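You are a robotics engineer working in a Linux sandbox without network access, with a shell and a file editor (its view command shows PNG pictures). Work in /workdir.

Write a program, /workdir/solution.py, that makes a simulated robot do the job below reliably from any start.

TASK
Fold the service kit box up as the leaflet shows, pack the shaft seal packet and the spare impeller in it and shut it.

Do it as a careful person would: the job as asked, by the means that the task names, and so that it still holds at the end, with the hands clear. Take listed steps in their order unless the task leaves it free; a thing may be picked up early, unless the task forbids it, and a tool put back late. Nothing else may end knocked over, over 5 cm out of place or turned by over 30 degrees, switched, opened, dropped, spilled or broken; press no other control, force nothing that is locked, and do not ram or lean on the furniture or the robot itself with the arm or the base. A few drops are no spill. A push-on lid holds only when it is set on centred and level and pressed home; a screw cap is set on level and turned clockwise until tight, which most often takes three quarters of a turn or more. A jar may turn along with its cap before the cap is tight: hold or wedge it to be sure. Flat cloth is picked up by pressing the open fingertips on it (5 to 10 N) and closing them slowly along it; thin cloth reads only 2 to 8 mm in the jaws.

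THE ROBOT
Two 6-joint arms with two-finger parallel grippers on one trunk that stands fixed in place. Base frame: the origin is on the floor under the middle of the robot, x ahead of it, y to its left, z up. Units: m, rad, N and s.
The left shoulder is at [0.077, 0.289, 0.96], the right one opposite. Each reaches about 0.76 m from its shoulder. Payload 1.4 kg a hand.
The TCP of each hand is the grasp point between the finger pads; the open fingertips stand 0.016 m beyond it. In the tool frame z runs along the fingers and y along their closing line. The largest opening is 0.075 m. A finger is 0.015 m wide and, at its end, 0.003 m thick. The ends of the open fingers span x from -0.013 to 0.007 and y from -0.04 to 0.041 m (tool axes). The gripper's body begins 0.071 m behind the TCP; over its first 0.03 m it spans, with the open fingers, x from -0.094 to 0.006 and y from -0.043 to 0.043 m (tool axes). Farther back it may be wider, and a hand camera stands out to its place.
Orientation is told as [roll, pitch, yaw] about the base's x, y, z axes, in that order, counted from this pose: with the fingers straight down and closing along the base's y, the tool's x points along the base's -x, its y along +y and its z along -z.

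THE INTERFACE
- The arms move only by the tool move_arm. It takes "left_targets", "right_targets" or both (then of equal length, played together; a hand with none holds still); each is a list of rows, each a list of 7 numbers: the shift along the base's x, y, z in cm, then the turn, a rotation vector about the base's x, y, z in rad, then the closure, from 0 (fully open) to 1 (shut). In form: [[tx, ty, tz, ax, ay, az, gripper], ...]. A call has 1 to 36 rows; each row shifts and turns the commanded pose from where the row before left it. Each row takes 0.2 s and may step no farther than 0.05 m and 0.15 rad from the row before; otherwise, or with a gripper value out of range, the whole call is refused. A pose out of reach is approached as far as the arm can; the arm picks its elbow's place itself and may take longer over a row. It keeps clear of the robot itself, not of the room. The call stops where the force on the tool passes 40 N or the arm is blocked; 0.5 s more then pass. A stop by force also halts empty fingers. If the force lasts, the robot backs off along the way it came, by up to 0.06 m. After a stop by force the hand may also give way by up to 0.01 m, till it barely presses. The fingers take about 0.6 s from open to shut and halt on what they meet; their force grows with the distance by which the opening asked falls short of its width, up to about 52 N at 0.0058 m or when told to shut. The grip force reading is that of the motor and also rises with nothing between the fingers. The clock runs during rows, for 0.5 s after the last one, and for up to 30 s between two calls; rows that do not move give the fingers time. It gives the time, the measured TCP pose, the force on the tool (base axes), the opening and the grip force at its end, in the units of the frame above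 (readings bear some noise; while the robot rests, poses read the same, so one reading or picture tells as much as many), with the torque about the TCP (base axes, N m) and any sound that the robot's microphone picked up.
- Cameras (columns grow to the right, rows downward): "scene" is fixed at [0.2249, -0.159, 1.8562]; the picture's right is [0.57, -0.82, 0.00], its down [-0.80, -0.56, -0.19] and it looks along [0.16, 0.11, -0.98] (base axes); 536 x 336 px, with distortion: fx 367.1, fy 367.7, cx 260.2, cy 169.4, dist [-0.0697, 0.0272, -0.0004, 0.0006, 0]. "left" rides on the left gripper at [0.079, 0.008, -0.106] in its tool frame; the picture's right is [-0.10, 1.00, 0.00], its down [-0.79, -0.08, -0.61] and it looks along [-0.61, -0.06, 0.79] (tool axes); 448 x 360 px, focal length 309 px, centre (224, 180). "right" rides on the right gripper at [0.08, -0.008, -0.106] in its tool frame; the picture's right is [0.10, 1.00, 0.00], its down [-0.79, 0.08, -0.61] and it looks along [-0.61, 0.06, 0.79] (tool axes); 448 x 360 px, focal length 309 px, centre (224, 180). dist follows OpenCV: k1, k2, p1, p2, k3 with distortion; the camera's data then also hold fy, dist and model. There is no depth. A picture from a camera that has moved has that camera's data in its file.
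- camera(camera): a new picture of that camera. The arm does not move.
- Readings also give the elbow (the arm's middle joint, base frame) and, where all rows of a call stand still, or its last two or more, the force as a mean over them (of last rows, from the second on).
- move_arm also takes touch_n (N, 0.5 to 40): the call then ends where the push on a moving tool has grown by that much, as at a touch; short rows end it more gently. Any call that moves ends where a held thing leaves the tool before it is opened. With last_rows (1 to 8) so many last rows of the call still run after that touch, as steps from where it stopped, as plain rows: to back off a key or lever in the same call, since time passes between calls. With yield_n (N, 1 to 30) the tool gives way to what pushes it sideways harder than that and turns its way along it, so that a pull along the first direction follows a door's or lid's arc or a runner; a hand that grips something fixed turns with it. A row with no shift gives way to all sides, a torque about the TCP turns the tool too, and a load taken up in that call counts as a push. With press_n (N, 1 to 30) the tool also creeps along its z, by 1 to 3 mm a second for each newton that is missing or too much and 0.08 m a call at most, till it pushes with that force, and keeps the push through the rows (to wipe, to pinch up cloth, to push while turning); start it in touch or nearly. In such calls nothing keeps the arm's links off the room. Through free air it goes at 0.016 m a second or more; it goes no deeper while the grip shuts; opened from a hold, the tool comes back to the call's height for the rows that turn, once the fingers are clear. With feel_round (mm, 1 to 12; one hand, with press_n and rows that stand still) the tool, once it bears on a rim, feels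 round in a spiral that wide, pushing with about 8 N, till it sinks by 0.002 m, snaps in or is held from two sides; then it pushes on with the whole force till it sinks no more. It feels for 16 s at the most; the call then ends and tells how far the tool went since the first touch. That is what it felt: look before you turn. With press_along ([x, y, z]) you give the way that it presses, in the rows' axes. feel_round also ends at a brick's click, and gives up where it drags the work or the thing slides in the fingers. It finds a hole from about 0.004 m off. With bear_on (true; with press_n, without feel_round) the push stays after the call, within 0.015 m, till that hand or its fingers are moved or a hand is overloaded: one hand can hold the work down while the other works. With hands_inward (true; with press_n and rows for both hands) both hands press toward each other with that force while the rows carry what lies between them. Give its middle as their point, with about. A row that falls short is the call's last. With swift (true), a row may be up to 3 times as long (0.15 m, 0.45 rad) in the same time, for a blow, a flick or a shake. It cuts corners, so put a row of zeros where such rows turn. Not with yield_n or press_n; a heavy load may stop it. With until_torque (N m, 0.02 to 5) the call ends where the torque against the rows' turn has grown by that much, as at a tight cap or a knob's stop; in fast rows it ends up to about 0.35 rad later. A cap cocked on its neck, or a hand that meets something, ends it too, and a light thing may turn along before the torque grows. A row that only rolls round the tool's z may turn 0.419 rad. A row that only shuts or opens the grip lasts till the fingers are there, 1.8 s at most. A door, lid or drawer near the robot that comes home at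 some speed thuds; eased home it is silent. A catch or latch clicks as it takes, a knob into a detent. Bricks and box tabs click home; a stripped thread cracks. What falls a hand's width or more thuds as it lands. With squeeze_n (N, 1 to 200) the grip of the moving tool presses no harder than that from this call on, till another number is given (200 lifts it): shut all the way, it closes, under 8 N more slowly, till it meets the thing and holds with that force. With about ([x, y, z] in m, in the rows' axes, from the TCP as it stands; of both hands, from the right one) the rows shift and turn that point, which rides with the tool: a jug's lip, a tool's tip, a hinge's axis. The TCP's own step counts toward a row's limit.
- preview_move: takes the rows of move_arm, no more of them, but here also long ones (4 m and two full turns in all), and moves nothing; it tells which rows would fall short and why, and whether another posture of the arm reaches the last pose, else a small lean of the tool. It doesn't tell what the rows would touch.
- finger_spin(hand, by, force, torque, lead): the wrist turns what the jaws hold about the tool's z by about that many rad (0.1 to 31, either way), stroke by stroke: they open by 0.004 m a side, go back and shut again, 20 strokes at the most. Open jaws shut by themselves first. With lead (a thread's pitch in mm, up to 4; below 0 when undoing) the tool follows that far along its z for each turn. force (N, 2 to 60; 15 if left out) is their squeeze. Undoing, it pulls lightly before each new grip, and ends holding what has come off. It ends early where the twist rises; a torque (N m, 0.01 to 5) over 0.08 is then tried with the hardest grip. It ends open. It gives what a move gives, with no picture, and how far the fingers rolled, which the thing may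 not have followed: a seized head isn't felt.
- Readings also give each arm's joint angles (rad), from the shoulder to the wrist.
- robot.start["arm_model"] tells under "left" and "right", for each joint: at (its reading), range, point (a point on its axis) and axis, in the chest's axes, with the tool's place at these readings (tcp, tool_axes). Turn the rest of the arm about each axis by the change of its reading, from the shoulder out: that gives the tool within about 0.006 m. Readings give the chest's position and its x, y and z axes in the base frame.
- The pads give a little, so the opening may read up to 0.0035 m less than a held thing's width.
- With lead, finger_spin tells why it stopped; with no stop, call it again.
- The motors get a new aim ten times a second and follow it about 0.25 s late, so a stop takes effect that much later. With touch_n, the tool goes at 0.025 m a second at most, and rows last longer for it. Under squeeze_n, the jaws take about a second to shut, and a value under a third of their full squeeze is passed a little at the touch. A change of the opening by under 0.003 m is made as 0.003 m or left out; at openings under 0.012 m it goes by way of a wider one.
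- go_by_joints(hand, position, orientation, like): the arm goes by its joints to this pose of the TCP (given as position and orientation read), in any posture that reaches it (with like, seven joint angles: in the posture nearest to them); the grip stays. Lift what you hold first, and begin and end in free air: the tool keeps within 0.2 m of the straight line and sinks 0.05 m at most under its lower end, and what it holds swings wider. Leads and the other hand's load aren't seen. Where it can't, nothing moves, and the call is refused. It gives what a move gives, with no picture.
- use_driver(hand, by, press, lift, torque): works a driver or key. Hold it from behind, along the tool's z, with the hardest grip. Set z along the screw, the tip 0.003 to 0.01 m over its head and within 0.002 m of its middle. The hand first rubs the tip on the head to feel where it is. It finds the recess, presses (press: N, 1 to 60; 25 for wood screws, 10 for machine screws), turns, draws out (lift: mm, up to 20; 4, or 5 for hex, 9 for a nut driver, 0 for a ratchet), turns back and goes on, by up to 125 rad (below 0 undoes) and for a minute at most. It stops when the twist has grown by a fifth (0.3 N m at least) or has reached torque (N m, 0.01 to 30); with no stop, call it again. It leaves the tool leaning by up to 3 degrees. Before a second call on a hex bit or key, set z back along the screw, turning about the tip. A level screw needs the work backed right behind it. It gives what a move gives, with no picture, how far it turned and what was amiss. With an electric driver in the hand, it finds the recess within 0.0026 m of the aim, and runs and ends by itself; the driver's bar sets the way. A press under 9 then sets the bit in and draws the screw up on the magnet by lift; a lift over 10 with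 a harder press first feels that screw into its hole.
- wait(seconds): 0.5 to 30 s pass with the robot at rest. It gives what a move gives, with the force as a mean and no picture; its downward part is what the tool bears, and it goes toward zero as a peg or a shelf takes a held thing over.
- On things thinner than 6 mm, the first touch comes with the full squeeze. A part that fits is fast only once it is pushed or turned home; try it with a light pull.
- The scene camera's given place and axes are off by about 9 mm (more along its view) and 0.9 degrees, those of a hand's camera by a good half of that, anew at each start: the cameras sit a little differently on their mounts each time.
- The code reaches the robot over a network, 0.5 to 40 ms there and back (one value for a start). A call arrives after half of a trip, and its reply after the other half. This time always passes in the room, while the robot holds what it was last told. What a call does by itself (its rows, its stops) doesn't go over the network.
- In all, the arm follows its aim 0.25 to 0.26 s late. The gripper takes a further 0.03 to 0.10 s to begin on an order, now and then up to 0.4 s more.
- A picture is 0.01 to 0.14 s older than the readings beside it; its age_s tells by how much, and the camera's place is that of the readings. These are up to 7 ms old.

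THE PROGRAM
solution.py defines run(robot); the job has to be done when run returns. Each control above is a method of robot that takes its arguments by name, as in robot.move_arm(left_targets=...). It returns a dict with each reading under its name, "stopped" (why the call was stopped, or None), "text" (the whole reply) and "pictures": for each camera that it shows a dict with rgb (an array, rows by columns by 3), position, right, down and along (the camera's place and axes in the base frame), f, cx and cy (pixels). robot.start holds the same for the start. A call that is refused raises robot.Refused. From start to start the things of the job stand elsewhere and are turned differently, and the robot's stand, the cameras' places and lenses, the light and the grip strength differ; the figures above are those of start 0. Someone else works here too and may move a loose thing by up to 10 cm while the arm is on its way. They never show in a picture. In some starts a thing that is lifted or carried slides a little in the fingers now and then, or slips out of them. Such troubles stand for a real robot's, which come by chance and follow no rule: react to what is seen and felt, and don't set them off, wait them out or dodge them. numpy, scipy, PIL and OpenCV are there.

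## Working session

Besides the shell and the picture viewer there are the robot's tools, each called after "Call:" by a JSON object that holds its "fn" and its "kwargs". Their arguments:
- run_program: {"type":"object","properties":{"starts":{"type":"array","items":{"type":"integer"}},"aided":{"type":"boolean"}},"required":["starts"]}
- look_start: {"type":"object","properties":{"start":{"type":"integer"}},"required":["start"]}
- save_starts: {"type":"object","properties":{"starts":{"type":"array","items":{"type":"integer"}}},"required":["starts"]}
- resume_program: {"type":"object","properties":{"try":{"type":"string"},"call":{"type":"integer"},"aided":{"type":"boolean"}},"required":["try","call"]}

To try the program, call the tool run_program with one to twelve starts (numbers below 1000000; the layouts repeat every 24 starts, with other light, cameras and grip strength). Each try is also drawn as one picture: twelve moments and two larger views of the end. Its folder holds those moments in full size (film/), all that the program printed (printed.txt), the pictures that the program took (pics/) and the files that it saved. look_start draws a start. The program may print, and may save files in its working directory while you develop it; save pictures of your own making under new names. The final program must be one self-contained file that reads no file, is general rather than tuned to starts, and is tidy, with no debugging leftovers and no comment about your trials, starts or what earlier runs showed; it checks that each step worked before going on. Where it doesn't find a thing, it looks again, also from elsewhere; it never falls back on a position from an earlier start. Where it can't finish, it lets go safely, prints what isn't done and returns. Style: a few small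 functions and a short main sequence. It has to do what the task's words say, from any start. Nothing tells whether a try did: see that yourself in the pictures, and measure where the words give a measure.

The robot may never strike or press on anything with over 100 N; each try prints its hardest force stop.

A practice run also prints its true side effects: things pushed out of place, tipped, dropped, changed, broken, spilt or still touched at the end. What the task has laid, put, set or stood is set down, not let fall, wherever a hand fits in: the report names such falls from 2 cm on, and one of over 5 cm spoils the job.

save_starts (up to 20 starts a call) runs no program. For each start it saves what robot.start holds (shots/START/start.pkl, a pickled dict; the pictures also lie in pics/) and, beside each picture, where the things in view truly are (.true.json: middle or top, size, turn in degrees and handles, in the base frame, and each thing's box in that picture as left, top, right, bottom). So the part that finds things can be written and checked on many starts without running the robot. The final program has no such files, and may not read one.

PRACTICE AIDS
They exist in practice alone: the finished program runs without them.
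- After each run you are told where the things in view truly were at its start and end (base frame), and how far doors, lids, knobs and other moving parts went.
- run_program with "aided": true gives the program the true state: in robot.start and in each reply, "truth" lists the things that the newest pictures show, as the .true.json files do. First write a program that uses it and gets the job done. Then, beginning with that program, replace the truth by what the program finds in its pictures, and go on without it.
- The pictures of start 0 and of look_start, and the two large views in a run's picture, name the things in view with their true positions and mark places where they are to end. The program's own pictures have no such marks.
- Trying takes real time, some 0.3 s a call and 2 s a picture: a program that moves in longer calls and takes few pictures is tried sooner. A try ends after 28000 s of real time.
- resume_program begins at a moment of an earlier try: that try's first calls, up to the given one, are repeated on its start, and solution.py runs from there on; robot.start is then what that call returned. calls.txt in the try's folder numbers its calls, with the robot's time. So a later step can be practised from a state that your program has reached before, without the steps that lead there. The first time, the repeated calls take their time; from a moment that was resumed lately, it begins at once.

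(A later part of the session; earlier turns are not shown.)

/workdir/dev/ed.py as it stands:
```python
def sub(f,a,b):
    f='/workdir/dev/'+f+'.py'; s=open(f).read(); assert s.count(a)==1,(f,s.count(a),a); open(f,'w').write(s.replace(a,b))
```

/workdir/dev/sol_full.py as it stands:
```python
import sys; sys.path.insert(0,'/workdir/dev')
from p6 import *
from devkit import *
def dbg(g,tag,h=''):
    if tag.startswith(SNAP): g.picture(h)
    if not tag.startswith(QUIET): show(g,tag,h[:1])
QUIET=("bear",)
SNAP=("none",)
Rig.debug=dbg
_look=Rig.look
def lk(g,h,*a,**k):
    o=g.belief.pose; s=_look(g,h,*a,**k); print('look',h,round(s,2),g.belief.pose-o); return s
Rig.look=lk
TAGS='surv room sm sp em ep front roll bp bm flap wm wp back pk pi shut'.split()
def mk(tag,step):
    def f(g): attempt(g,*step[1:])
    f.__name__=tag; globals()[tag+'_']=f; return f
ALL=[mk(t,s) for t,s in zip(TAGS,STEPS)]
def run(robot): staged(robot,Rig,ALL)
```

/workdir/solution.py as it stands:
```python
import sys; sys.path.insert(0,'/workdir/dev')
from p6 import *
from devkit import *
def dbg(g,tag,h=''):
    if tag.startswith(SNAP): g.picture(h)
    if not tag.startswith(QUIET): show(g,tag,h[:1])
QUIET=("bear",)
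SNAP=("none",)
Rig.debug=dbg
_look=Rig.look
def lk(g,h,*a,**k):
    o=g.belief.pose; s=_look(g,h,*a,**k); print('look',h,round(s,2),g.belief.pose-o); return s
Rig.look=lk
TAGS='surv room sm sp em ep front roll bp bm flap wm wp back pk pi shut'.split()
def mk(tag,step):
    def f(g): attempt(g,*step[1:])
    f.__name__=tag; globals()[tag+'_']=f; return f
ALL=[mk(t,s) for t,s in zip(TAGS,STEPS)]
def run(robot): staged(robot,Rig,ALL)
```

```bash
cd /workdir/dev; cat p3.py
```

```text
from p2 import *
from collections import namedtuple
from itertools import product
from scipy.spatial.distance import cdist
HOLD = 18
MOST_GIVE = 118.0
SHUT = 1.0

# ---------------------------------------------------------------- choosing postures

READY = {"left": vec(245, 420, 930), "right": vec(300, -330, 930)}


def rate(rig, name, tips, axes, force, opening=OPEN):
    """How well an arm follows each path (1 is comfortable, below 0 impossible), and where its balls pass.

    The robot's own guards watch the commanded posture, which a press leads far beyond the true one: both count.
    """
    shoulder = rig.arms[name].shoulder
    joints, margin = rig.joints_for(name, tips, axes)
    tcp, R, joint_axes, points = chain(shoulder, joints)
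    lever = np.cross(joint_axes, (tcp + R @ TIP)[..., None, :] - points)
    lag = np.sum(lever * (force @ rig.axes.T)[..., None, :], -1) / STIFFNESS
    lag /= np.maximum(np.linalg.norm(np.sum(lever * lag[..., None], -2), axis=-1, keepdims=True) / MOST_GIVE, 1)
    margin = np.min([margin, 0.03 + np.minimum(joints + lag - JOINT_LOW, JOINT_HIGH - joints - lag).min(-1),
                     5 * (0.25 - np.abs(lag).max(-1))], 0)
    joints = np.concatenate([joints, joints + lag], -2)
    balls = balls_of(shoulder, joints, np.tile(np.broadcast_to(opening, len(force)), 2)[:, None, None])
    camera = balls[..., :margin.shape[-1], 6, 2].min(-1) - TABLE - 45
    worst = np.min([margin.min(-1) / 0.15, rig.room(balls).min(-1) / 20, camera / 20], 0)
    return np.minimum(worst, 1) - 0.1 * np.abs(joints[..., 5]).max(-1), balls


def clearance(points, tips, axes, opening):
    """Distance from a hand in each pose to the nearest of the points."""
    local = np.einsum("...ki,...ij->...kj", points - tips[..., None, :], axes)
    x, y, back = local[..., 0], np.abs(local[..., 1]) - opening / 2, -local[..., 2]
    fingers = np.max([-back, x - 7, (-x - 6 - 1.1 * back) / 1.5, -x - 96, (y - 3 - 0.5 * back) / 1.1, y - 58], 0)
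    return np.minimum(fingers, np.linalg.norm(local + TIP - BALLS[6], axis=-1) - 35).min(-1)


def postures(leans, step):
    """Tool axes with the fingers leaning in all directions and the camera on all sides, and their lean."""
    choices = list(product(leans, range(0, 360, step), range(0, 360, step)))
    return np.array([leaning(toward, lean) @ upright(side) for lean, toward, side in choices]), np.array(choices)[:, 0]


def level_postures(leans, step):
    """Tool axes with both fingertips at one height, and their lean."""
    choices = list(product(leans, range(0, 360, step)))
    return np.array([leaning(side, lean) @ upright(side) for lean, side in choices]), np.abs(choices)[:, 0]


def panel_frame(rig, name, **angles):
    """Rotation and shift of a panel in the box frame, with some creases set to other angles."""
    values = [angles.get(n, rig.belief.angle(n)) for n in NAMES]
    rotations, shifts = fold_up(np.zeros(3), 0, values)[:2]
    return (rotations, shifts) if name is None else (rotations[NAMES.index(name)], shifts[NAMES.index(name)])


def raised_card(rig, *states, skip=None):
    """Outline points of the card that stand above the table, now and in the states to come."""
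    points, kept = [], np.array(NAMES)[EDGE_PANEL] != skip
    for angles in ({},) + states:
        rotations, shifts = panel_frame(rig, None, **angles)
        points.append((np.einsum("nij,nj->ni", rotations[EDGE_PANEL], EDGE_POINT) + shifts[EDGE_PANEL])[kept][::3])
    points = np.concatenate(points)
    return np.r_[points[points[:, 2] > 12], [-1000 * Z]]


# ways for one hand to keep the box still: fingertip places, tool axes, costs, the downward force, and the jaws' opening
Holds = namedtuple("Holds", "tips axes cost press opening")


def pins(rig, places, *states, opening=OPEN):
    """The fingertips press the card down: apart, they keep it from turning too; shut, they need less room."""
    axes, lean = level_postures(range(-36, 37, 12), 15) if opening == OPEN else postures((10, 22, 34), 30)
    tips, axes, lean = np.repeat(places, len(axes), 0), np.tile(axes, (len(places), 1, 1)), np.tile(lean, len(places))
    room = clearance(raised_card(rig, *states), tips, axes, opening)
    return Holds(tips + 6 * np.abs(axes[:, 2, :1]) * Z, axes, lean / 150 + np.maximum(1.5 - room / 6, 0), HOLD, opening)


def grips(rig, panels=("side+", "side-"), press=0, *states):
    """The jaws take a raised side wall or wing from above."""
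    tips, axes, cost = [], [], []
    for panel in panels:
        card, flap = raised_card(rig, *states, skip=panel), FLAPS[panel]
        for slide, side, lean in product(np.linspace(-1.2, 1.2, 6) * flap.slides[-1], (90, 270), range(-30, 41, 10)):
            tips.append(flap.crease + slide * Y + (flap.length - 27) * Z)
            axes.append(leaning(side, -lean) @ upright(side))
            cost.append(abs(lean) / 150 + max(2 - clearance(card, tips[-1], axes[-1], 50) / 5, 0))
    return Holds(np.array(tips), np.array(axes), np.array(cost), press, 0)


def hold_cost(rig, holds):
    """The holds' own costs, and those of pressing where the table does not back the card."""
    spread = holds.opening / 2 * holds.axes[:, :, 1]
    return holds.cost + holds.press / 300 * (rig.overhang(holds.tips + spread) + rig.overhang(holds.tips - spread))


def best_of(scores, places, count):
    """The highest scores in each neighbourhood of places."""
    group = np.unique(np.round(places / 20), axis=0, return_inverse=True)[1].ravel()
    order = np.argsort(-scores)
    return np.concatenate([order[group[order] == g][:count] for g in range(group.max() + 1)])


def gaps(postures, path):
    """For each posture of one arm, the least distance from it to the other arm along a path."""
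    distance = cdist(postures.reshape(-1, 3), path.reshape(-1, 3)).reshape(len(postures), len(RADII), -1, len(RADII))
    return (distance.min(2) - RADII - RADII[:, None]).min((1, 2))


def share_out(rig, tips, axes, force, opening, cost, holds):
    """Pick the working hand and one of its paths, and the other hand's hold."""
    best, brace = (-np.inf,), force[1] * [-0.5, -0.5, 0]
    for name in HANDS:
        work, a = rate(rig, name, tips, axes, force, opening)
        hold, b = rate(rig, other(name), holds.tips[:, None] + [0 * Z, 70 * Z, 0 * Z], np.stack([holds.axes] * 3, 1),
                       np.array([-holds.press * Z, 0 * Z, brace - holds.press * Z]), vec(holds.opening, OPEN, holds.opening))
        work, hold = work - cost, hold - rig.vary(hold_cost(rig, holds))
        shortlist = best_of(hold, holds.tips, 30)
        for i in sorted(best_of(work, tips[:, 1], 20), key=lambda i: -work[i]):
            twist = np.abs(np.cross(tips[i] - holds.tips[shortlist, None], force)[..., 2]).max(-1) * (holds.opening > 0)
            total = work[i] + hold[shortlist] - np.maximum(twist - 75 - 3 * holds.opening, 0) / 200
            j, total = shortlist[total > best[0]], total[total > best[0]]
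            if len(j):
                true, led = np.split(a[i], 2)
                gap = np.min([gaps(b[j, 0], true), gaps(b[j, 3], led), gaps(b[j, 5], led[1]) + 8], 0)
                total += np.interp(gap - 4 * min(rig.retries, 4), (-100, 23, 40), (-12.6, -0.3, 0))
                k = total.argmax()
                best = max(best, (total[k], name, i, j[k]))
    print("share", round(best[0], 2), end=" ")
    return best[1:]


# ---------------------------------------------------------------- holding and moving the box

def lift_off(rig, name):
    """Let go and raise the hand."""
    arm = rig.arms[name]
    if arm.width == 0:
        rig.to(name, force=0 * Z)
        rig.jaws(name, min(arm.opening + 30, OPEN))
        rig.play(may_slip=True)
    rig.to(name, force=0 * Z)
    arm.point = TIP
    p = rig.at(name, commanded=True)[0]
    rig.to(name, p + max(np.clip(150 - p[2], 0, 30), 90 - p[2]) * Z, speed=100)


def withdraw(rig, *names):
    """Take the hands to their own sides."""
    for name in names:
        if np.linalg.norm(rig.arms[name].pose()[0] - READY[name]) > 25:
            lift_off(rig, name)
            rig.travel(name, rig.local(READY[name]), rig.axes.T @ leaning(0, 15) @ upright(180), width=OPEN)
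            rig.play(may_slip=True)
        if name in rig.adrift:
            rig.resync(name)


def hover(rig, name, tip, axes, width=OPEN):
    rig.arms[name].point = TIP
    rig.travel(name, tip, axes, width)
    rig.stay(name)
    rig.play()


def peer(rig, place, distance, sides, hands=HANDS):
    """Hover near a place, with a camera on one of its sides and turned toward it. Returns the hand."""
    choices = list(product(sides, (0, 12, 24)))
    tips = np.array([place + distance * heading(side) for side, _ in choices])
    axes = np.array([leaning(side, -lean) @ upright(side) for side, lean in choices])
    scores = []
    for name in hands:
        score, balls = rate(rig, name, tips[:, None], axes[:, None], np.zeros((1, 3)))
        gap = gaps(balls[:, 0], rig.arms[other(name)].balls())
        scores.append(score + np.minimum(gap / 10 - 3, 0) - np.array(choices)[:, 1] / 100)
    hand, i = np.unravel_index(rig.vary(np.array(scores)).argmax(), np.shape(scores))
    print("peer", hands[hand], round(scores[hand][i], 2), np.array(choices[i]))
    hover(rig, hands[hand], tips[i], axes[i])
    return hands[hand]


def approach(rig, name, tip, axes):
    """Hover at a place in the box frame and see exactly where the box is, from elsewhere if need be."""
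    origin, inward = rig.origin, (rig.local(rig.arms[name].shoulder) - tip) * [1, 1, 0]
    for view in range(3):
        if view < 2:
            hover(rig, name, tip + view * (70 * Z + max(1 - 440 / np.linalg.norm(inward), 0) * inward), axes)
        else:
            peer(rig, vec(0, 30, 170), 60, range(0, 360, 30), (name,))
        if rig.look(name) > 0.55:
            break
    else:
        raise Stuck("the box's outline is not to be seen")
    if np.linalg.norm(rig.origin - origin) > 35:
        raise Stuck("the box is not where it was")
    if view:
        hover(rig, name, tip, axes)


def take_hold(rig, name, holds, j):
    place = holds.tips[j]
    approach(rig, name, place + 80 * Z, holds.axes[j])
    if holds.opening == 0:
        rig.to(name, place + 45 * Z, width=50, speed=100)
        rig.to(name, place)
        rig.play()
        if not nip(rig, name, 25):
            raise Stuck("a wall was missed")
    else:
        rig.jaws(name, holds.opening)
        rig.to(name, place + 14 * Z, speed=100)
        rig.to(name, place, speed=25)
    rig.to(name, force=-min(holds.press, MOST_GIVE / rig.arms[name].give(Z)) * Z)
    rig.play()
    rig.debug("hold", name)


def find_box_again(rig):
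    belief = rig.belief
    place, yaw, agrees = rig.overview("scene").find_box(belief.origin, belief.x[3] + np.arange(-40, 41, 2), belief.angles, 160)
    print("again", place, yaw, round(agrees, 2))
    if agrees > 0.7 and np.linalg.norm((vec(*place[:2], yaw) - belief.pose) / POSE_SCALE) > 2:
        belief.place_box(place, yaw)
        rig.use_box_frame()
    belief.loosen(6, 2)


def way_to(rig, pose):
    """The shift in the box frame and the turn that lead to a pose."""
    return rig.local(vec(*pose[:2], rig.origin[2])), pose[2] - rig.belief.x[3]


def slide_box(rig, pose, holds):
    """Take the box by a wall and slide it over the table to a pose, or as far toward it as one hand can go."""
    stages, best = [(0, 70), (0, 0), (0.5, 0), (1, 0), (1, 70)], (-np.inf,)
    for share, name in product((1, 0.7, 0.5, 0.3), HANDS):
        shift, twist = (share * part for part in way_to(rig, pose))
        tips = np.stack([holds.tips @ turn(Z, u * twist).T + u * shift + up * Z for u, up in stages], 1)
        axes = np.stack([turn(Z, u * twist) @ holds.axes for u, _ in stages], 1)
        score = rate(rig, name, tips, axes, np.zeros((5, 3)))[0] - rig.vary(holds.cost) + share / 2
        if score.max() > best[0]:
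            best = score.max(), name, score.argmax(), shift, twist, tips
    _, name, j, shift, twist, tips = best
    print("slide", name, round(best[0], 2), holds.tips[j], shift, round(twist))
    take_hold(rig, name, holds, j)
    p0, R0 = rig.at(name)
    count = int(max(np.linalg.norm(tips[j, 3] - tips[j, 1]) / 10, abs(twist) / 3)) + 1
    for u in np.arange(1, count + 1) / count:
        T = turn(Z, u * twist)
        rig.to(name, T @ holds.tips[j] + u * shift + 2 * Z, T @ holds.axes[j])
    rig.stay(name)
    rig.play()
    rig.debug("slid", name)
    p1, R1 = rig.at(name)
    turned = logm(R1 @ R0.T)[2] / DEG
    rig.belief.x[:2] += (rig.axes @ (p1 - turn(Z, turned) @ p0))[:2]
    rig.belief.x[3] += turned
    rig.belief.loosen(8, 4)
    rig.use_box_frame()
    lift_off(rig, name)
    rig.to(name, rig.at(name, commanded=True)[0] + 25 * Z, width=OPEN)
    rig.stay(name, 3)
    rig.play()
    rig.look(name)
    withdraw(rig, name)


DRAG_PLACES = np.array([[x, y, CARD] for x in (-60, 0, 60) for y in (-160, -105, -50, 0, 50, 105, 160, 240)]
                       + [[x, y, CARD] for x in (-112, 112) for y in (-50, 0, 50)])


def drag_blank(rig, pose, press=9):
    """Slide and turn the flat blank under the fingertips of both hands."""
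    shift, twist = way_to(rig, pose)

    def moved(places, u):
        return places @ turn(Z, u * twist).T + u * shift

    stages = [(0, 70), (0, 0), (0.5, 0), (1, 0), (1, 70)]
    axes, lean = postures((5, 15, 25), 45)
    tips = np.stack([moved(DRAG_PLACES, u) + up * Z for u, up in stages], 1)
    force = np.array([-press * Z * (up == 0) for _, up in stages])
    scores, balls, picks = [], [], []
    for name in HANDS:
        score, passed = rate(rig, name, np.repeat(tips[:, None], len(axes), 1),
                             np.broadcast_to(axes[:, None], (len(tips), len(axes), 5, 3, 3)), force, 0)
        picks.append((score - lean / 100).argmax(1))
        scores.append(rig.vary((score - lean / 100).max(1)) - rig.overhang(tips).max(1) / 8)
        balls.append(passed[np.arange(len(tips)), picks[-1]])
    gap = (np.linalg.norm(balls[0][:, None, :, :, None] - balls[1][:, :, None], axis=-1) - RADII - RADII[:, None]).min((2, 3, 4))
    total = (scores[0][:, None] + scores[1] + np.minimum(gap / 12 - 3, 0)
             + np.minimum(cdist(DRAG_PLACES, DRAG_PLACES) / 300, 1))
    pair = np.unravel_index(total.argmax(), total.shape)
    print("drag", total[pair], DRAG_PLACES[list(pair)].ravel(), gap[pair])
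    places = dict(zip(HANDS, DRAG_PLACES[list(pair)]))
    for name, i, pick in zip(HANDS, pair, picks):
        approach(rig, name, places[name] + 70 * Z, axes[pick[i]])
    for name, place in places.items():
        rig.to(name, place + 14 * Z, width=1)
        rig.to(name, place, speed=25)
        rig.to(name, force=-press * Z)
    rig.play()
    before = np.array([rig.at(name)[0] for name in HANDS])
    count = int(max(np.linalg.norm(moved(p, 1) - p) for p in before) / 10) + 1
    for u in np.arange(1, count + 1) / count:
        for name, place in zip(HANDS, before):
            drag = 0.35 * press * unit(moved(place, u + 0.01) - moved(place, u) + 1e-9)
< truncated lines 312-411 >
...ig.at(name)[0]) * (k > 0)
            more[name] += error / vec(11, 11, 8) if s.normal is None else error @ s.normal * s.normal / 10
            more[name] *= min(1, 3 / max(np.linalg.norm(more[name]), 1e-6))
            rig.debug(f"swept {s.place} {more[name]}", name)
    rig.stay(name, rows_held)
    rig.play()
    rig.debug("held", name)


def slack_start(stations):
    return [stations[0]._replace(force=0 * Z)] + stations[1:]


def back_off(rig, name, stations):
    for s in stations[::-1]:
        rig.arms[name].point = s.point
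        rig.to(name, s.place, s.axes, 0 * Z, s.opening)


def set_after(held):
    """The angle to which a crease springs back."""
    return 0.635 * held - 6


def jaws_across(out, side, lean, tilt):
    """Tool axes with the jaws closing across a crease; the fingers lean along it and tilt toward the free edge."""
    along = np.cross(out, Z)
    return turn(along, tilt) @ turn(out, lean) @ upright(bearing(along) + side)


def finger(out, axes, opening):
    """The fingertip that lies farther along `out`, in the tool frame."""
    return TIP + np.sign(out @ axes[:, 1]) * opening / 2 * Y


# a point on its crease, the direction to its free edge, its length, the force that bends it there, the share of that
# force that it needs near upright, places along it, and the angle at which it rests
Flap = namedtuple("Flap", "crease out length bend share slides rest", defaults=[0])
FLAPS = {"flap": Flap(FLAP * Y, Y, 44.7, 4.2, 0.62, (-35, 0, 35)), "front": Flap(-END * Y, -Y, 109.2, 2.3, 1, (-12, 0, 12))}
for _m, _tag in ((1, "+"), (-1, "-")):
    FLAPS["side" + _tag] = Flap(_m * SIDE * X, _m * X, 53.5, 3.7, 1, (-40, -20, 0, 20, 40))
    FLAPS["wing" + _tag] = Flap(_m * WING * X + 215 * Y, _m * X, 45.5, 4.2, 0.78, (-20, -8, 4))
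EDGE_PUSH, CARRIED = 8.3, 0.72


def hook_choices(flap):
    """Places along the crease, sides for the camera, leans and tilts, with their costs."""
    choices = list(product(flap.slides, (0, 180), range(-24, 25, 6), (-8, -18, -28)))
    return choices, [(lean / 35) ** 2 + abs(slide) / 300 + tilt / 100 for slide, _, lean, tilt in choices]


def hook_route(flap, angles, slide, side, lean, tilt):
    """The outer finger at the flat flap's edge, and then behind the flap at each of the angles."""
    crease, out, length, bend, share, _, rest = flap
    crease = crease + slide * np.abs(np.cross(out, Z)) + 6 * abs(np.sin(lean * DEG)) * Z
    axes = jaws_across(out, side, lean, -7)
    stations = [Station(crease + length * out, axes, OPEN, finger(out, axes, OPEN), -out, -3 * Z - EDGE_PUSH * out)]
    for angle in angles:
        now, opening = np.interp(angle, (70, 125), (-7, tilt)), np.interp(angle, (60, 100), (OPEN, 26))
        T, axes = turn(np.cross(out, Z), angle), jaws_across(out, side, lean, now)
        overlap = np.interp(angle, (35, 55, 85, 100, 135), (11, 8, 13, 13, 9))
        place = T @ (length * out - CARD / 2 * Z - overlap * turn(np.cross(out, Z), max(90 - angle + now, 0)) @ out)
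        place[2] = max(2, place[2] + CARD / 2)
        push = bend * np.clip((angle - rest) / (0.575 * rest + 10), 0, np.interp(angle, (35, 70, 85, 108), (1, share, share, 1)))
        stations.append(Station(crease + place, axes, opening, finger(out, axes, opening), T @ Z if angle < 50 else None,
                                push * T @ (Z - np.interp(angle, (35, 70), (1, 0)) * out)))
    return stations


def lift_edge(rig, name, flap, edge, axes, effort):
    """Press a finger's pad against a flat flap's edge and carry the edge up by friction.

    Returns how far from the crease the finger ends: one that has slipped over the edge is much nearer.
    """
    holder, out = other(name), flap.out
    held, press = rig.arms[holder].force @ rig.axes, effort * min(EDGE_PUSH, 3.2 * flap.bend)
    rig.to(name, edge + 9 * out + 16 * Z, axes, speed=100)
    rig.stay(name)
    rig.to(name, edge + 9 * out, speed=25)
    rig.to(name, force=-4 * Z)
    rig.to(name, edge, force=-4 * Z - 6 * out, speed=15)
    rig.to(holder, force=held + 2 * out)
    rig.stay(name, 2)
    rig.play()
    rig.debug("at edge", name)
    if (edge - rig.at(name)[0]) @ out > 14:
        rig.to(name, edge + 9 * out, force=0 * Z)
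        rig.play()
        raise Stuck("a flap's edge was not felt")
    crease = rig.at(name)[0] * [1, 1, 0] + edge[2] * Z - flap.length * out
    rig.to(name, force=-2 * Z - press * out)
    rig.to(holder, force=held + (press - 4.5) * out)
    for angle in np.r_[0:18:2, 18:40:3]:
        T, up, inward = turn(np.cross(out, Z), angle), min(0.08 + angle / 16.5, 1), min(1.18 - angle / 90, 1)
        rig.to(name, crease + flap.length * T @ out, force=T @ (up * flap.bend * Z - inward * press * out))
    rig.stay(name, 2)
    rig.play()
    along, short = (rig.at(name)[0] - crease) @ T @ np.stack([out, -Z], 1)
    rig.debug(f"lifted {along:.0f} {short:.0f}", name)
    if along > CARRIED * flap.length:
        if short > 7:
            rig.to(name, force=rig.arms[name].force @ rig.axes + min((short - 3) / 9, 1.3) * T @ Z)
            rig.play()
        rig.call("wait", seconds=2.5)
        rig.debug("dwelt", name)
    rig.to(name, force=np.zeros(3))
    rig.to(holder, force=held)
    rig.to(name, crease + (flap.length + 12) * out + 38 * Z)
    return along


def lift_flap(rig, name, flap, choice):
    """Raise a flap's edge far enough for a finger to get behind it, and put the finger there."""
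    edge, = hook_route(flap, (), *choice)
    rig.arms[name].point = edge.point
    if flap.rest > 8:
        rig.to(name, edge.place + 12 * flap.out + 75 * Z)
    else:
        _, side, lean, _ = choice
        for tilt, share, effort in ((-7, 0, 1.04), (-4, 0, 1.11), (-8, 1, 1.11), (-5, 1, 1.16), (-10, 0, 1.2)):
            axes = jaws_across(flap.out, side, lean - 6 * share * np.sign(lean), tilt)
            along = lift_edge(rig, name, flap, edge.place, axes, effort)
            if along > min(CARRIED * flap.length, flap.length - 26):
                break
        if along <= CARRIED * flap.length:
            raise Stuck("a flap could not be lifted")
    rig.to(name, edge.place + 12 * flap.out + 2 * Z, edge.axes)
    rig.play()
    rig.debug("released", name)


def bear_down(rig, name, station, depth):
    """Press ever harder till the finger has sunk by the given depth, and hold it there."""
    way = unit(station.force / np.linalg.norm(station.force) - Z)
    rig.to(name, force=8 * way)
    rig.stay(name, 3)
    rig.play()
    start, force, sunk = rig.at(name)[0], 8, 0
    for _ in range(25):
        force = np.clip(force + np.clip((depth - sunk) / 4, -1, 1.5), 8, 20)
        rig.to(name, start + sunk * unit(station.force), force=force * way)
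        rig.stay(name)
        rig.play()
        sunk = (rig.at(name)[0] - start) @ unit(station.force)
        rig.debug(f"bear {force:.1f} {sunk:.1f}", name)
        if sunk > depth - 1:
            break
    rig.to(name, force=(force - 3) * way)
    rig.stay(name, 15)
    rig.play()
    rig.debug("held", name)


def fold_flap(rig, panel, holds, over, least):
    """Lift a flap's edge, hook the finger behind it, carry it past upright and hold it till the crease has set."""
    children = [child for child in NAMES if PANELS[child][0] == panel]
    if rig.retries:
        for child in children:
            rig.belief.expect(child, rig.belief.angle(child), 18)
        if review(rig, panel) > least + 2:
            return
    flap = FLAPS[panel]._replace(rest=max(rig.belief.angle(panel), 0))
    choices, cost = hook_choices(flap)
    name, choice = team_up(rig, choices, lambda *c: hook_route(flap, (60, min(100, over), over), *c), cost, holds)
    lift_flap(rig, name, flap, choice)
    for child in children:
        rig.belief.expect(child, -28 if "ear" in child else 24, 10)
    if panel.startswith(("side", "wing")):
        stations = hook_route(flap, np.linspace(15, 138, 13), *choice)[1:]
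        sweep(rig, {name: slack_start(stations)}, 0, 0)
        bear_down(rig, name, stations[-1], (10.5 if "side" in panel else 5) + 4 * (flap.rest > 70))
    else:
        flap = flap._replace(length=min(flap.length, 97))
        stations = hook_route(flap, np.arange(over, 10, -11)[::-1], *choice)[1:]
        sweep(rig, {name: slack_start(stations)})
    back_off(rig, name, stations[5:])
    inspect(rig, name, panel, set_after(over), least)


BASE_PLACES = np.array([[x, y, CARD] for x in range(-40, 41, 20) for y in range(-60, 61, 20)])
LID_PLACES = np.array([[x, y, CARD] for x in range(-60, 61, 20) for y in (165, 185, 205, 220, 235)])
WING_HOLDS = np.array([[x, y, CARD] for x in (10, -10, -30) for y in (197, 215, 233)])


def nip(rig, name, squeeze=20):
    """Shut the jaws and tell whether they hold a single sheet of card."""
    rig.jaws(name, 0)
    rig.play(squeeze_n=squeeze)
    rig.debug("nipped", name)
    return 1 < rig.arms[name].opening < 4.5


def fold_ear(rig, m, n, holds):
    """Take an ear by its upper edge, swing it in past square and hold it till its crease has set."""
    wall, panel = "side" + "+-"[m < 0], ("front" if n < 0 else "back") + " ear" + "+-"[m < 0]

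    def route(side, lean, early, count=5):
        # with the camera ahead, a leaning finger has to keep its back off the side wall
        stations, spot = [], vec(126, EAR + 37, CARD / 2) + max(lean, 0) * (side == 0) * vec(0.2, 0.35, 0)
        for k, angle in enumerate(np.linspace(rig.belief.angle(panel) + early, 148, count)):
            R, t = panel_frame(rig, panel, **{panel: angle, wall: min(rig.belief.angle(wall), 88)})
            toward = bearing(n * R[:, 1])
            stations.append(Station(R @ (spot * [m, n, 1]) + t, leaning(toward, lean) @ upright(toward + side),
                                    0 if k else 60, TIP, None, 0 * Z))
        return stations

    if rig.retries and review(rig, panel) > 85:
        return
    choices = [choice for choice in product((0, 180), range(-24, 25, 6), (8, 22)) if choice[0] or choice[1] <= 12]
    name, choice = team_up(rig, choices, route, [(lean / 40) ** 2 + early / 200 for _, lean, early in choices], holds)
    first, *stations = route(*choice, 18)
    rig.to(name, first.place + 25 * Z, first.axes, width=66)
    rig.to(name, first.place)
    rig.play()
    if not nip(rig, name):
        raise Stuck("the " + panel + " was missed")
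    for s in stations:
        rig.to(name, s.place, s.axes, 0.7 * Z)
    sweep(rig, {name: [stations[-1]._replace(force=0.7 * Z)] * 3}, 30)
    back_off(rig, name, stations[11:])
    inspect(rig, name, panel, set_after(148), 82)


FRONT_HOLDS = np.array([[x, y, CARD] for x in (-25, 0, 25) for y in (15, 30, 45, 55)])
# the angles of the front wall, its top and its inner wall; how far along that one finger pushes; how hard ahead and down
STAND_UP = [(22, 0, 0, 48, 0, 0), (28, 0, 0, 22, 0.2, 0), (36, 0, 0, 0, 1, 0), (48, 0, 0, -14, 2.2, -0.3),
            (62, 0, 0, -21, 3.4, 0), (77, 0, 0, -22, 4, 0.5), (90, 0, 0, -22, 4.2, 1)]
LAY_OVER = [(40, 10, 0, 38, 0, 0), (52, 10, 0, 32, 0, 0), (64, 12, 0, 28, 0.6, 0), (76, 15, 0, 26, 1.4, 0),
            (88, 20, 2, 26, 2.2, 0.5), (90, 32, 5, 26, 2.6, 2), (90, 46, 7, 26, 2.6, 3), (90, 60, 8, 26, 2.6, 4),
            (90, 74, 9, 26, 2.6, 4)]
# the same, and how far the other finger stands off the upright wall
ROLL_IN = [(90, 78, 9, 26, 2.5, 3, 13), (90, 80, 9, 26, 4.5, 3, 6), (90, 82, 9, 26, 5.5, 3, 0), (90, 84, 9, 26, 5.5, 3, 0),
           (90, 88, 10, 26, 5, 4.5, 0), (90, 90, 14, 28, 4, 5.5, 0), (90, 90, 22, 30, 3, 6, 0), (90, 90, 32, 32, 2, 6, 0),
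           (90, 90, 42, 35, 1, 5.5, 0), (90, 90, 50, 39, 0, 5, 0), (90, 90, 57, 43, 0, 4, 0), (90, 90, 62, 46, 0, 3, 0)]


def click_tabs(rig, name):
    """Pinch the rolled wall flat, wring the eased jaws down it till its tabs click, and press its top level."""
    arm = rig.arms[name]
    for squeeze in (15, 35, 45, 55):
        if arm.opening > 10:
            rig.jaws(name, 0)
            rig.stay(name, 5)
            rig.play(may_slip=True, squeeze_n=squeeze)
            rig.debug("pinched", name)
    if arm.opening > 10:
        raise Stuck("the inner wall does not go down")
    arm.point, arm.aim, flat = TIP, arm.joints, arm.opening
    wall, axes = rig.at(name)[0] * [1, 1, 0], rig.at(name)[1]

    def pinch(width):
        rig.to(name, force=0 * Z)
        rig.jaws(name, 13)
        rig.to(name, wall + 16 * Z, axes, force=2 * Z)
        rig.play(may_slip=True, squeeze_n=200)
        rig.jaws(name, width)
        rig.stay(name, 4)
        rig.play(may_slip=True)
        rig.debug("eased", name)

    for ease in (0.8, 1.1, 0.6, 0.8, 1.4, 0.4):
        if rig.clicks < 2:
            pinch(flat + ease)
            rig.to(name, force=-15 * Z)
            for twist in (7, -7, 7, 0):
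                rig.to(name, R=turn(Y, twist) @ axes)
            rig.play(may_slip=True)
            rig.debug("slid", name)
            pinch(flat - 1)
    rig.to(name, force=0 * Z)
    rig.jaws(name, 26)
    rig.play(may_slip=True, squeeze_n=30)
    rig.to(name, wall + 72 * Z)
    rig.jaws(name, 2)
    rig.to(name, wall + 57 * Z + Y, speed=25)
    rig.to(name, force=-16 * Z)
    rig.stay(name, 15)
    rig.play()
    rig.debug("topped", name)
    if rig.clicks < 2:
        raise Stuck("the tabs did not click")


def on_inner_wall(rig, slide, side, lean, front, top, inner, radius, ahead, down, clear=np.inf):
    """The back of one finger on the inner wall, with the other finger before the front wall."""
    R, t = panel_frame(rig, "inner", front=front, top=top, inner=inner)
    place, normal = R @ vec(slide, -136.5 - radius, 0) + t, R[:, 2]
    axes = jaws_across(-Y, side, lean, np.interp(top + inner, (90, 140), (-20, 0)))
    opening = np.clip(place[1] + END + 6 + clear, 0, 60)
    back = np.array([[0, 0, 0], [0, 3, 0], [0, 7.5, -13]]) * [1, np.sign(axes[1, 1]), 1] @ axes.T
    return Station(place - (back @ normal).max() * normal, axes, opening, finger(Y, axes, opening), None, vec(0, ahead, -down))


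def roll_front(rig, holds):
    """Push the front wall upright, roll its inner wall over the ears and squeeze the two together till the tabs click."""
    def route(slide, side, lean, steps=(STAND_UP[0], STAND_UP[-1], LAY_OVER[4], ROLL_IN[4], ROLL_IN[-1])):
        return [on_inner_wall(rig, slide, side, lean, *step) for step in steps]

    choices = list(product((-15, 0, 15), (0, 180), range(-24, 25, 6)))
    name, choice = team_up(rig, choices, route, [(lean / 35) ** 2 + abs(slide) / 300 for slide, _, lean in choices], holds)
    rig.jaws(name, 60)
    rig.to(other(name), force=rig.arms[other(name)].force @ rig.axes - 2 * Y)
    sweep(rig, {name: route(*choice, STAND_UP)}, 12)
    back_off(rig, name, route(*choice, STAND_UP[1:]))
    sweep(rig, {name: route(*choice, LAY_OVER)}, 0, 0)
    sweep(rig, {name: route(*choice, ROLL_IN)}, 2)
    for panel in ("top", "inner"):
        rig.belief.expect(panel, 90, 20)
    rig.belief.expect("front", 90, 5)
    click_tabs(rig, name)
    withdraw(rig, name, other(name))
```

```bash
cd /workdir/dev; python - <<'E'
from ed import sub
sub('p6','(leftmost - 48) / 40]','(leftmost - 54) / 30]')
E
cd /workdir; for k in 1300 1302 1304 1307; do echo == $k; GAP=20 timeout 200 python dev/dry.py 131_start${k}_flap wm 2>&1 | cut -c1-200 | head -12; done; sed -n 312,411p dev/p3.py
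```

```text
== 1300
bring wing- [402.5  55.3  27. ] [491.8   8.3  38.1]
slide left 1.47 [-86.5  48.   26.5] [ 58.2 -82.5   0. ] 11
share 1.82 right (-20, 0, -6, -28) hold [ 80.  220.    4.2] [-1.5  1.5 -9.8] [-6.9  6.9  2.1]
coarse 90.52 == wm 1.6 92 [ 561. -216.] [ 738. -178.]
== 1302
bring wing- [402.   55.9  23. ] [493.8   5.6  37. ]
slide left 1.46 [-86.5  48.   26.5] [ 64.9 -82.1   0. ] 14
share 1.79 right (-20, 0, -6, -28) hold [ 80.  220.    4.2] [-1.5  1.5 -9.8] [-6.9  6.9  2.1]
coarse 90.52 == wm 1.5 92 [ 597. -199.] [669. -64.]
== 1304
bring wing- [412.4  58.8  25. ] [511.8   9.5  35.7]
slide left 1.4 [-86.5   9.6  26.5] [ 69.2 -86.7   0. ] 11
share 1.76 right (-8, 0, -12, -28) hold [ 80.  220.    4.2] [-1.5  1.5 -9.8] [-6.9  6.9  2.1]
  GAP 18 lift_edge;  GAP 19 sweep;coarse 90.52 == wm 1.5 93 [ 596. -159.] [ 660. -264.]
== 1307
bring wing- [421.2 -34.5  38.4] [470.2 -57.5  40.3]
slide left 1.43 [-86.5  48.   26.5] [ 24.1 -48.4   0. ] 2
share 1.82 right (-8, 0, -6, -28) hold [ 80. 185.   3.] [  0.   0. -10.] [-7.1  7.1  0. ]
  GAP 14 lift_edge;  GAP -21 lift_edge;  GAP 9 sweep;  GAP 3 sweep;  GAP 7 sweep;  GAP 9 sweep;  GAP 5 sweep;  GAP 14 sweep;  GAP 18 sweep;coarse 90.52 == wm 1.6 92 [ 529. -264.] [ 581. -183.]
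            rig.to(name, moved(place, u), force=drag - press * Z, speed=200)
    for name in HANDS:
        rig.stay(name, 2)
    rig.play()
    after = np.array([rig.at(name)[0] for name in HANDS])
    rig.debug(f"dragged {(after - moved(before, 1)).ravel()}")
    for name in HANDS:
        rig.to(name, force=-press * Z)
        rig.to(name, force=np.zeros(3))
        rig.to(name, rig.at(name, commanded=True)[0] + 70 * Z, speed=100)
        rig.to(name, width=OPEN)
        rig.stay(name, 4)
    rig.play()
    turned = bearing((after[0] - after[1]) @ turn(Z, bearing(before[0] - before[1])))
    rig.belief.place_box(rig.origin + rig.axes @ (after - before @ turn(Z, turned).T).mean(0), rig.belief.x[3] + turned)
    for name in HANDS:
        rig.look(name)
    withdraw(rig, *HANDS)


# ---------------------------------------------------------------- folding

# where a point of the hand is to be, the tool axes, the jaws' opening, that point, the way it pushes, and its force
Station = namedtuple("Station", "place axes opening point normal force")


def team_up(rig, choices, route, cost, holds):
    """Hold the box with one hand and bring the other over the start of the best route. Returns hand and choice."""
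    def above(station):
        return station._replace(place=station.place * [1, 1, 0] + max(80, station.place[2] + 40) * Z, opening=OPEN, force=0 * Z)

    routes = [[above(r[0]), *r, above(r[-2])] for r in (route(*choice) for choice in choices)]
    tips = np.array([[s.place + s.axes @ (TIP - s.point) for s in r] for r in routes])
    axes = np.array([[s.axes for s in r] for r in routes])
    name, i, j = share_out(rig, tips, axes, np.array([s.force for s in routes[0]]),
                           np.array([s.opening for s in routes[0]]), rig.vary(cost), holds)
    print(name, choices[i], "hold", holds.tips[j], holds.axes[j, :, 2] * 10, holds.axes[j, :, 0] * 10)
    take_hold(rig, other(name), holds, j)
    rig.belief.loosen(2, 1.5)
    approach(rig, name, tips[i, 0], axes[i, 0])
    rig.vantage = tips[i, -1], axes[i, -1]
    return name, choices[i]


def measure(rig, name, panel):
    """Read a crease's angle in this hand's picture."""
    picture, belief = rig.picture(name), rig.belief
    expected = belief.angle(panel)
    belief.loosen(3, 1)
    for _ in range(2):
        belief.expect(panel, rig.overview(name, picture).find_angle(belief, panel), 6)
        print("coarse", belief.angle(panel), end=" ")
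        if rig.look(name, picture) > 0.55:
            print("measure", panel, round(belief.angle(panel)))
            return
        belief.expect(panel, expected, 6)
        belief.place_box(*rig.search(name, picture, 12, 50)[:2])
    raise Stuck(f"the {panel} is not to be seen")


def inspect(rig, name, panel, expected, least):
    """Check a crease from above the finished work, and withdraw both hands."""
    rig.belief.expect(panel, expected, 6)
    lift_off(rig, name)
    hover(rig, name, *rig.vantage)
    measure(rig, name, panel)
    withdraw(rig, name, other(name))
    if rig.belief.angle(panel) < least:
        raise Stuck(f"the {panel} does not stay folded")


def review(rig, panel):
    """Look along a crease and return its angle."""
    R, t = panel_frame(rig, panel)
    _, _, axis, outline = PANELS[panel]
    middle, axis = R @ vec(*np.mean(outline, 0), 0) + t, R @ axis
    above = middle * [1, 1, 0] + 140 * Z
    if abs(axis[2]) > 0.7:
        name = peer(rig, above, 0, range(0, 360, 30))
    else:
        name = peer(rig, above, 125, bearing(axis) + vec(-15, 0, 15, 165, 180, 195))
    measure(rig, name, panel)
    withdraw(rig, name, other(name))
    return rig.belief.angle(panel)


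def sweep(rig, routes, rows_held=15, repeats=2):
    """Lead each hand through its stations.

    A soft arm only keeps to its path if it is led by the card's resistance, so that push is corrected on the way.
    """
    more = {name: np.zeros(3) for name in routes}
    for k, stations in enumerate(zip(*(route + route[-1:] * repeats for route in routes.values()))):
        for name, s in zip(routes, stations):
            rig.arms[name].point = s.point
            rig.to(name, s.place, s.axes, s.force + more[name], s.opening, speed=40)
            rig.stay(name)
        rig.play(may_slip=True)
        for name, s in zip(routes, stations):
            error = (s.place - rig.at(name)[0]) * (k > 0)
```

```bash
cd /workdir/dev; for p in 1 1b 2 3 4 5 6; do cp p$p.py p${p}_132.py; done; cp sol_full.py ../solution.py
```

```text
(no output)
```

Call:
{"fn": "run_program", "kwargs": {"starts": [1312,1313,1314,1315,1316,1317,1318,1319,1320,1321,1322,1323], "aided": true}}

```text
start 1312: the program ran to its end; ended at 1178 s after 592 calls; force stops 0; side effects: none; picture: runs/132_start1312/film.png
truly, at the start (base frame, m): service kit box middle [0.329, 0.127, 0.741], turned 33.0 degrees; shaft seal packet middle [0.572, 0.052, 0.749], turned 43.0 degrees; service kit box inside top [0.328, 0.128, 0.743], turned 33.0 degrees; spare impeller middle [0.616, -0.152, 0.748], turned 163.0 degrees; service kit box left front ear middle [0.291, -0.021, 0.741], turned to -0.0 degrees (shut 90.0, open 0.0); service kit box inner wall middle [0.419, -0.009, 0.741], turned to -0.0 degrees (shut 90.0, open 0.0); service kit box wall top middle [0.403, 0.016, 0.741], turned to -0.0 degrees (shut 90.0, open 0.0); service kit box back wall middle [0.272,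 0.213, 0.741], turned to -0.0 degrees (shut 90.0, open 0.0); service kit box front wall middle [0.386, 0.041, 0.741], turned to -0.0 degrees (shut 90.0, open 0.0); service kit box left back ear middle [0.178, 0.15, 0.741], turned to 0.0 degrees (shut 90.0, open 0.0); service kit box left side middle [0.235, 0.065, 0.741], turned to -0.0 degrees (shut 90.0, open 0.0); service kit box right back ear middle [0.367, 0.275, 0.741], turned to 0.0 degrees (shut 90.0, open 0.0); service kit box lid middle [0.218, 0.295, 0.741], turned to 0.0 degrees (shut 90.0, open 0.0); service kit box right side middle [0.423, 0.189, 0.741], turned to -0.0 degrees (shut 90.0, open 0.0); service kit box left lid wing middle [0.131, 0.241, 0.741], turned to 0.0 degrees (shut 90.0, open 0.0); service kit box right lid wing middle [0.302, 0.354, 0.741], turned to 0.0 degrees (shut 90.0, open 0.0)
truly, at the end (base frame, m): service kit box middle [0.404, 0.045, 0.741], turned 14.0 degrees; shaft seal packet middle [0.433, 0.054, 0.752], turned 13.0 degrees; service kit box inside top [0.404, 0.046, 0.743], turned 14.0 degrees; spare impeller middle [0.372, 0.036, 0.751], turned 162.0 degrees; leaflet middle [0.509, 0.473, 0.873], turned -46.0 degrees; service kit box wall top middle [0.422, -0.027, 0.795], turned to 86.1 degrees (shut 90.0, open 0.0); service kit box front wall middle [0.423, -0.03, 0.768], turned to 89.5 degrees (shut 90.0, open 0.0); service kit box inner wall middle [0.421, -0.023, 0.769], turned to 93.1 degrees (shut 90.0, open 0.0); service kit box lid flap middle [0.42, -0.019, 0.774], turned to 87.9 degrees (shut 90.0, open 0.0); service kit box left side middle [0.32, 0.024, 0.768], turned to 90.3 degrees (shut 90.0, open 0.0); service kit box right front ear middle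 [0.478, -0.012, 0.768], turned to 89.6 degrees (shut 90.0, open 0.0); service kit box left back ear middle [0.331, 0.102, 0.768], turned to 89.5 degrees (shut 90.0, open 0.0); service kit box lid middle [0.402, 0.052, 0.795], turned to 91.7 degrees (shut 90.0, open 0.0); service kit box right back ear middle [0.442, 0.13, 0.768], turned to 89.5 degrees (shut 90.0, open 0.0); service kit box right lid wing middle [0.481, 0.068, 0.775], turned to 94.0 degrees (shut 90.0, open 0.0)
truly, parts that move: service kit box left front ear turns from 90 (shut) to 0 (open) degrees: -0 at the start, -39.5 to 148.2 on the way, 89.6 at the end; service kit box inner wall turns from 90 (shut) to 0 (open) degrees: -0 at the start, -0.2 to 110.4 on the way, 93.1 at the end; service kit box wall top turns from 90 (shut) to 0 (open) degrees: -0 at the start, -0.5 to 98.4 on the way, 86.1 at the end; service kit box back wall turns from 90 (shut) to 0 (open) degrees: -0 at the start, -3.3 to 90.5 on the way, 87.6 at the end; service kit box front wall turns from 90 (shut) to 0 (open) degrees: -0 at the start, -0.1 to 90.5 on the way, 89.5 at the end; service kit box left back ear turns from 90 (shut) to 0 (open) degrees: 0 at the start, -39.5 to 147.3 on the way, 89.5 at the end; service kit box left side turns from 90 (shut) to 0 (open) degrees: -0 at the start, -0 to 149.6 on the way, 90.3 at the end; service kit box right back ear turns from 90 (shut) to 0 (open) degrees: 0 at the start, -42.1 to 147 on the way, 89.5 at the end

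start 1313: the program ran to its end; ended at 1190 s after 593 calls; force stops 0; side effects: none; picture: runs/132_start1313/film.png
truly, at the start (base frame, m): service kit box middle [0.378, 0.138, 0.741], turned 26.0 degrees; shaft seal packet middle [0.525, -0.039, 0.749], turned 15.0 degrees; service kit box inside top [0.377, 0.14, 0.743], turned 26.0 degrees; spare impeller middle [0.582, -0.122, 0.748], turned -133.0 degrees; service kit box left back ear middle [0.231, 0.182, 0.741], turned to 0.0 degrees (shut 90.0, open 0.0); service kit box left side middle [0.275, 0.089, 0.741], turned to -0.0 degrees (shut 90.0, open 0.0); service kit box back wall middle [0.333, 0.231, 0.741], turned to -0.0 degrees (shut 90.0, open 0.0); service kit box left lid wing middle [0.197, 0.278, 0.741], turned to 0.0 degrees (shut 90.0, open 0.0); service kit box lid middle [0.291, 0.32, 0.741], turned to 0.0 degrees (shut 90.0, open 0.0); service kit box left front ear middle [0.32, -0.003, 0.741], turned to -0.0 degrees (shut 90.0, open 0.0); service kit box front wall middle [0.422, 0.045, 0.741], turned to -0.0 degrees (shut 90.0, open 0.0); service kit box right back ear middle [0.435, 0.279, 0.741], turned to 0.0 degrees (shut 90.0, open 0.0); service kit box right side middle [0.48, 0.187, 0.741], turned to -0.0 degrees (shut 90.0, open 0.0); service kit box wall top middle [0.435, 0.018, 0.741], turned to -0.0 degrees (shut 90.0, open 0.0); service kit box right lid wing middle [0.381, 0.367, 0.741], turned to 0.0 degrees (shut 90.0, open 0.0); service kit box inner wall middle [0.448, -0.009, 0.741], turned to -0.0 degrees (shut 90.0, open 0.0)
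truly, at the end (base frame, m): service kit box middle [0.425, 0.048, 0.741], turned 9.0 degrees; shaft seal packet middle [0.452, 0.055, 0.752], turned 7.0 degrees; service kit box inside top [0.425, 0.049, 0.743], turned 9.0 degrees; spare impeller middle [0.387, 0.044, 0.751], turned -148.0 degrees; service kit box wall top middle [0.436, -0.025, 0.795], turned to 84.8 degrees (shut 90.0, open 0.0); service kit box front wall middle [0.437, -0.028, 0.768], turned to 89.5 degrees (shut 90.0, open 0.0); service kit box left back ear middle [0.358, 0.112, 0.768], turned to 89.5 degrees (shut 90.0, open 0.0); service kit box inner wall middle [0.436, -0.021, 0.769], turned to 94.4 degrees (shut 90.0, open 0.0); service kit box lid flap middle [0.435, -0.017, 0.773], turned to 87.7 degrees (shut 90.0, open 0.0); service kit box back wall middle [0.414, 0.124, 0.768], turned to 87.6 degrees (shut 90.0, open 0.0); service kit box right front ear middle [0.493, -0.016, 0.768], turned to 89.6 degrees (shut 90.0, open 0.0); service kit box left side middle [0.34, 0.035, 0.768], turned to 90.1 degrees (shut 90.0, open 0.0); service kit box left lid wing middle [0.343, 0.039, 0.775], turned to 88.2 degrees (shut 90.0, open 0.0); service kit box right back ear middle [0.471, 0.129, 0.768], turned to 89.5 degrees (shut 90.0, open 0.0); service kit box lid middle [0.424, 0.055, 0.795], turned to 92.0 degrees (shut 90.0, open 0.0); leaflet middle [0.677, 0.366, 0.873], turned -60.0 degrees
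truly, parts that move: service kit box left back ear turns from 90 (shut) to 0 (open) degrees: 0 at the start, -46.3 to 147.9 on the way, 89.5 at the end; service kit box left side turns from 90 (shut) to 0 (open) degrees: -0 at the start, -0.1 to 151.4 on the way, 90.1 at the end; service kit box back wall turns from 90 (shut) to 0 (open) degrees: -0 at the start, -1.4 to 90.5 on the way, 87.6 at the end; service kit box left lid wing turns from 90 (shut) to 0 (open) degrees: 0 at the start, 0 to 153 on the way, 88.2 at the end; service kit box lid turns from 90 (shut) to 0 (open) degrees: 0 at the start, -0.6 to 92.2 on the way, 92 at the end; service kit box left front ear turns from 90 (shut) to 0 (open) degrees: -0 at the start, -46.3 to 148.4 on the way, 89.6 at the end; service kit box front wall turns from 90 (shut) to 0 (open) degrees: -0 at the start, -0 to 90.5 on the way, 89.5 at the end; service kit box right back ear turns from 90 (shut) to 0 (open) degrees: 0 at the start, -38.3 to 147.3 on the way, 89.5 at the end

start 1314: the program ran to its end; ended at 1465 s after 671 calls; force stops 0; side effects: none; picture: runs/132_start1314/film.png
truly, at the start (base frame, m): service kit box middle [0.305, 0.233, 0.741], turned 27.0 degrees; shaft seal packet middle [0.545, 0.174, 0.749], turned -173.0 degrees; service kit box inside top [0.304, 0.234, 0.743], turned 27.0 degrees; spare impeller middle [0.567, -0.144, 0.748], turned 110.0 degrees; service kit box back wall middle [0.257, 0.324, 0.741], turned to -0.0 degrees (shut 90.0, open 0.0); service kit box left back ear middle [0.157, 0.272, 0.741], turned to 0.0 degrees (shut 90.0, open 0.0); service kit box left side middle [0.204, 0.18, 0.741], turned to -0.0 degrees (shut 90.0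, open 0.0); service kit box right back ear middle [0.358, 0.376, 0.741], turned to 0.0 degrees (shut 90.0, open 0.0); service kit box right side middle [0.405, 0.285, 0.741], turned to -0.0 degrees (shut 90.0, open 0.0); service kit box lid middle [0.212, 0.411, 0.741], turned to 0.0 degrees (shut 90.0, open 0.0); service kit box front wall middle [0.352, 0.141, 0.741], turned to -0.0 degrees (shut 90.0, open 0.0); service kit box left lid wing middle [0.12, 0.367, 0.741], turned to 0.0 degrees (shut 90.0, open 0.0); service kit box right lid wing middle [0.301, 0.461, 0.741], turned to 0.0 degrees (shut 90.0, open 0.0); service kit box wall top middle [0.366, 0.114, 0.741], turned to -0.0 degrees (shut 90.0, open 0.0); service kit box left front ear middle [0.252, 0.09, 0.741], turned to -0.0 degrees (shut 90.0, open 0.0); service kit box right front ear middle [0.452, 0.194, 0.741], turned to -0.0 degrees (shut 90.0, open 0.0)
truly, at the end (base frame, m): service kit box middle [0.404, 0.024, 0.741], turned 10.0 degrees; shaft seal packet middle [0.432, 0.034, 0.752], turned -171.0 degrees; service kit box inside top [0.404, 0.025, 0.743], turned 10.0 degrees; spare impeller middle [0.366, 0.019, 0.751], turned 111.0 degrees; leaflet middle [0.445, 0.536, 0.873], turned -51.0 degrees; service kit box wall top middle [0.417, -0.049, 0.795], turned to 87.6 degrees (shut 90.0, open 0.0); service kit box front wall middle [0.417, -0.052, 0.768], turned to 89.5 degrees (shut 90.0, open 0.0); service kit box inner wall middle [0.416, -0.045, 0.769], turned to 91.6 degrees (shut 90.0, open 0.0); service kit box lid flap middle [0.415, -0.041, 0.774], turned to 87.9 degrees (shut 90.0, open 0.0); service kit box left side middle [0.319, 0.009, 0.768], turned to 89.5 degrees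 (shut 90.0, open 0.0); service kit box left back ear middle [0.335, 0.086, 0.768], turned to 89.5 degrees (shut 90.0, open 0.0); service kit box lid middle [0.403, 0.031, 0.795], turned to 91.8 degrees (shut 90.0, open 0.0); service kit box right back ear middle [0.448, 0.106, 0.768], turned to 89.5 degrees (shut 90.0, open 0.0)
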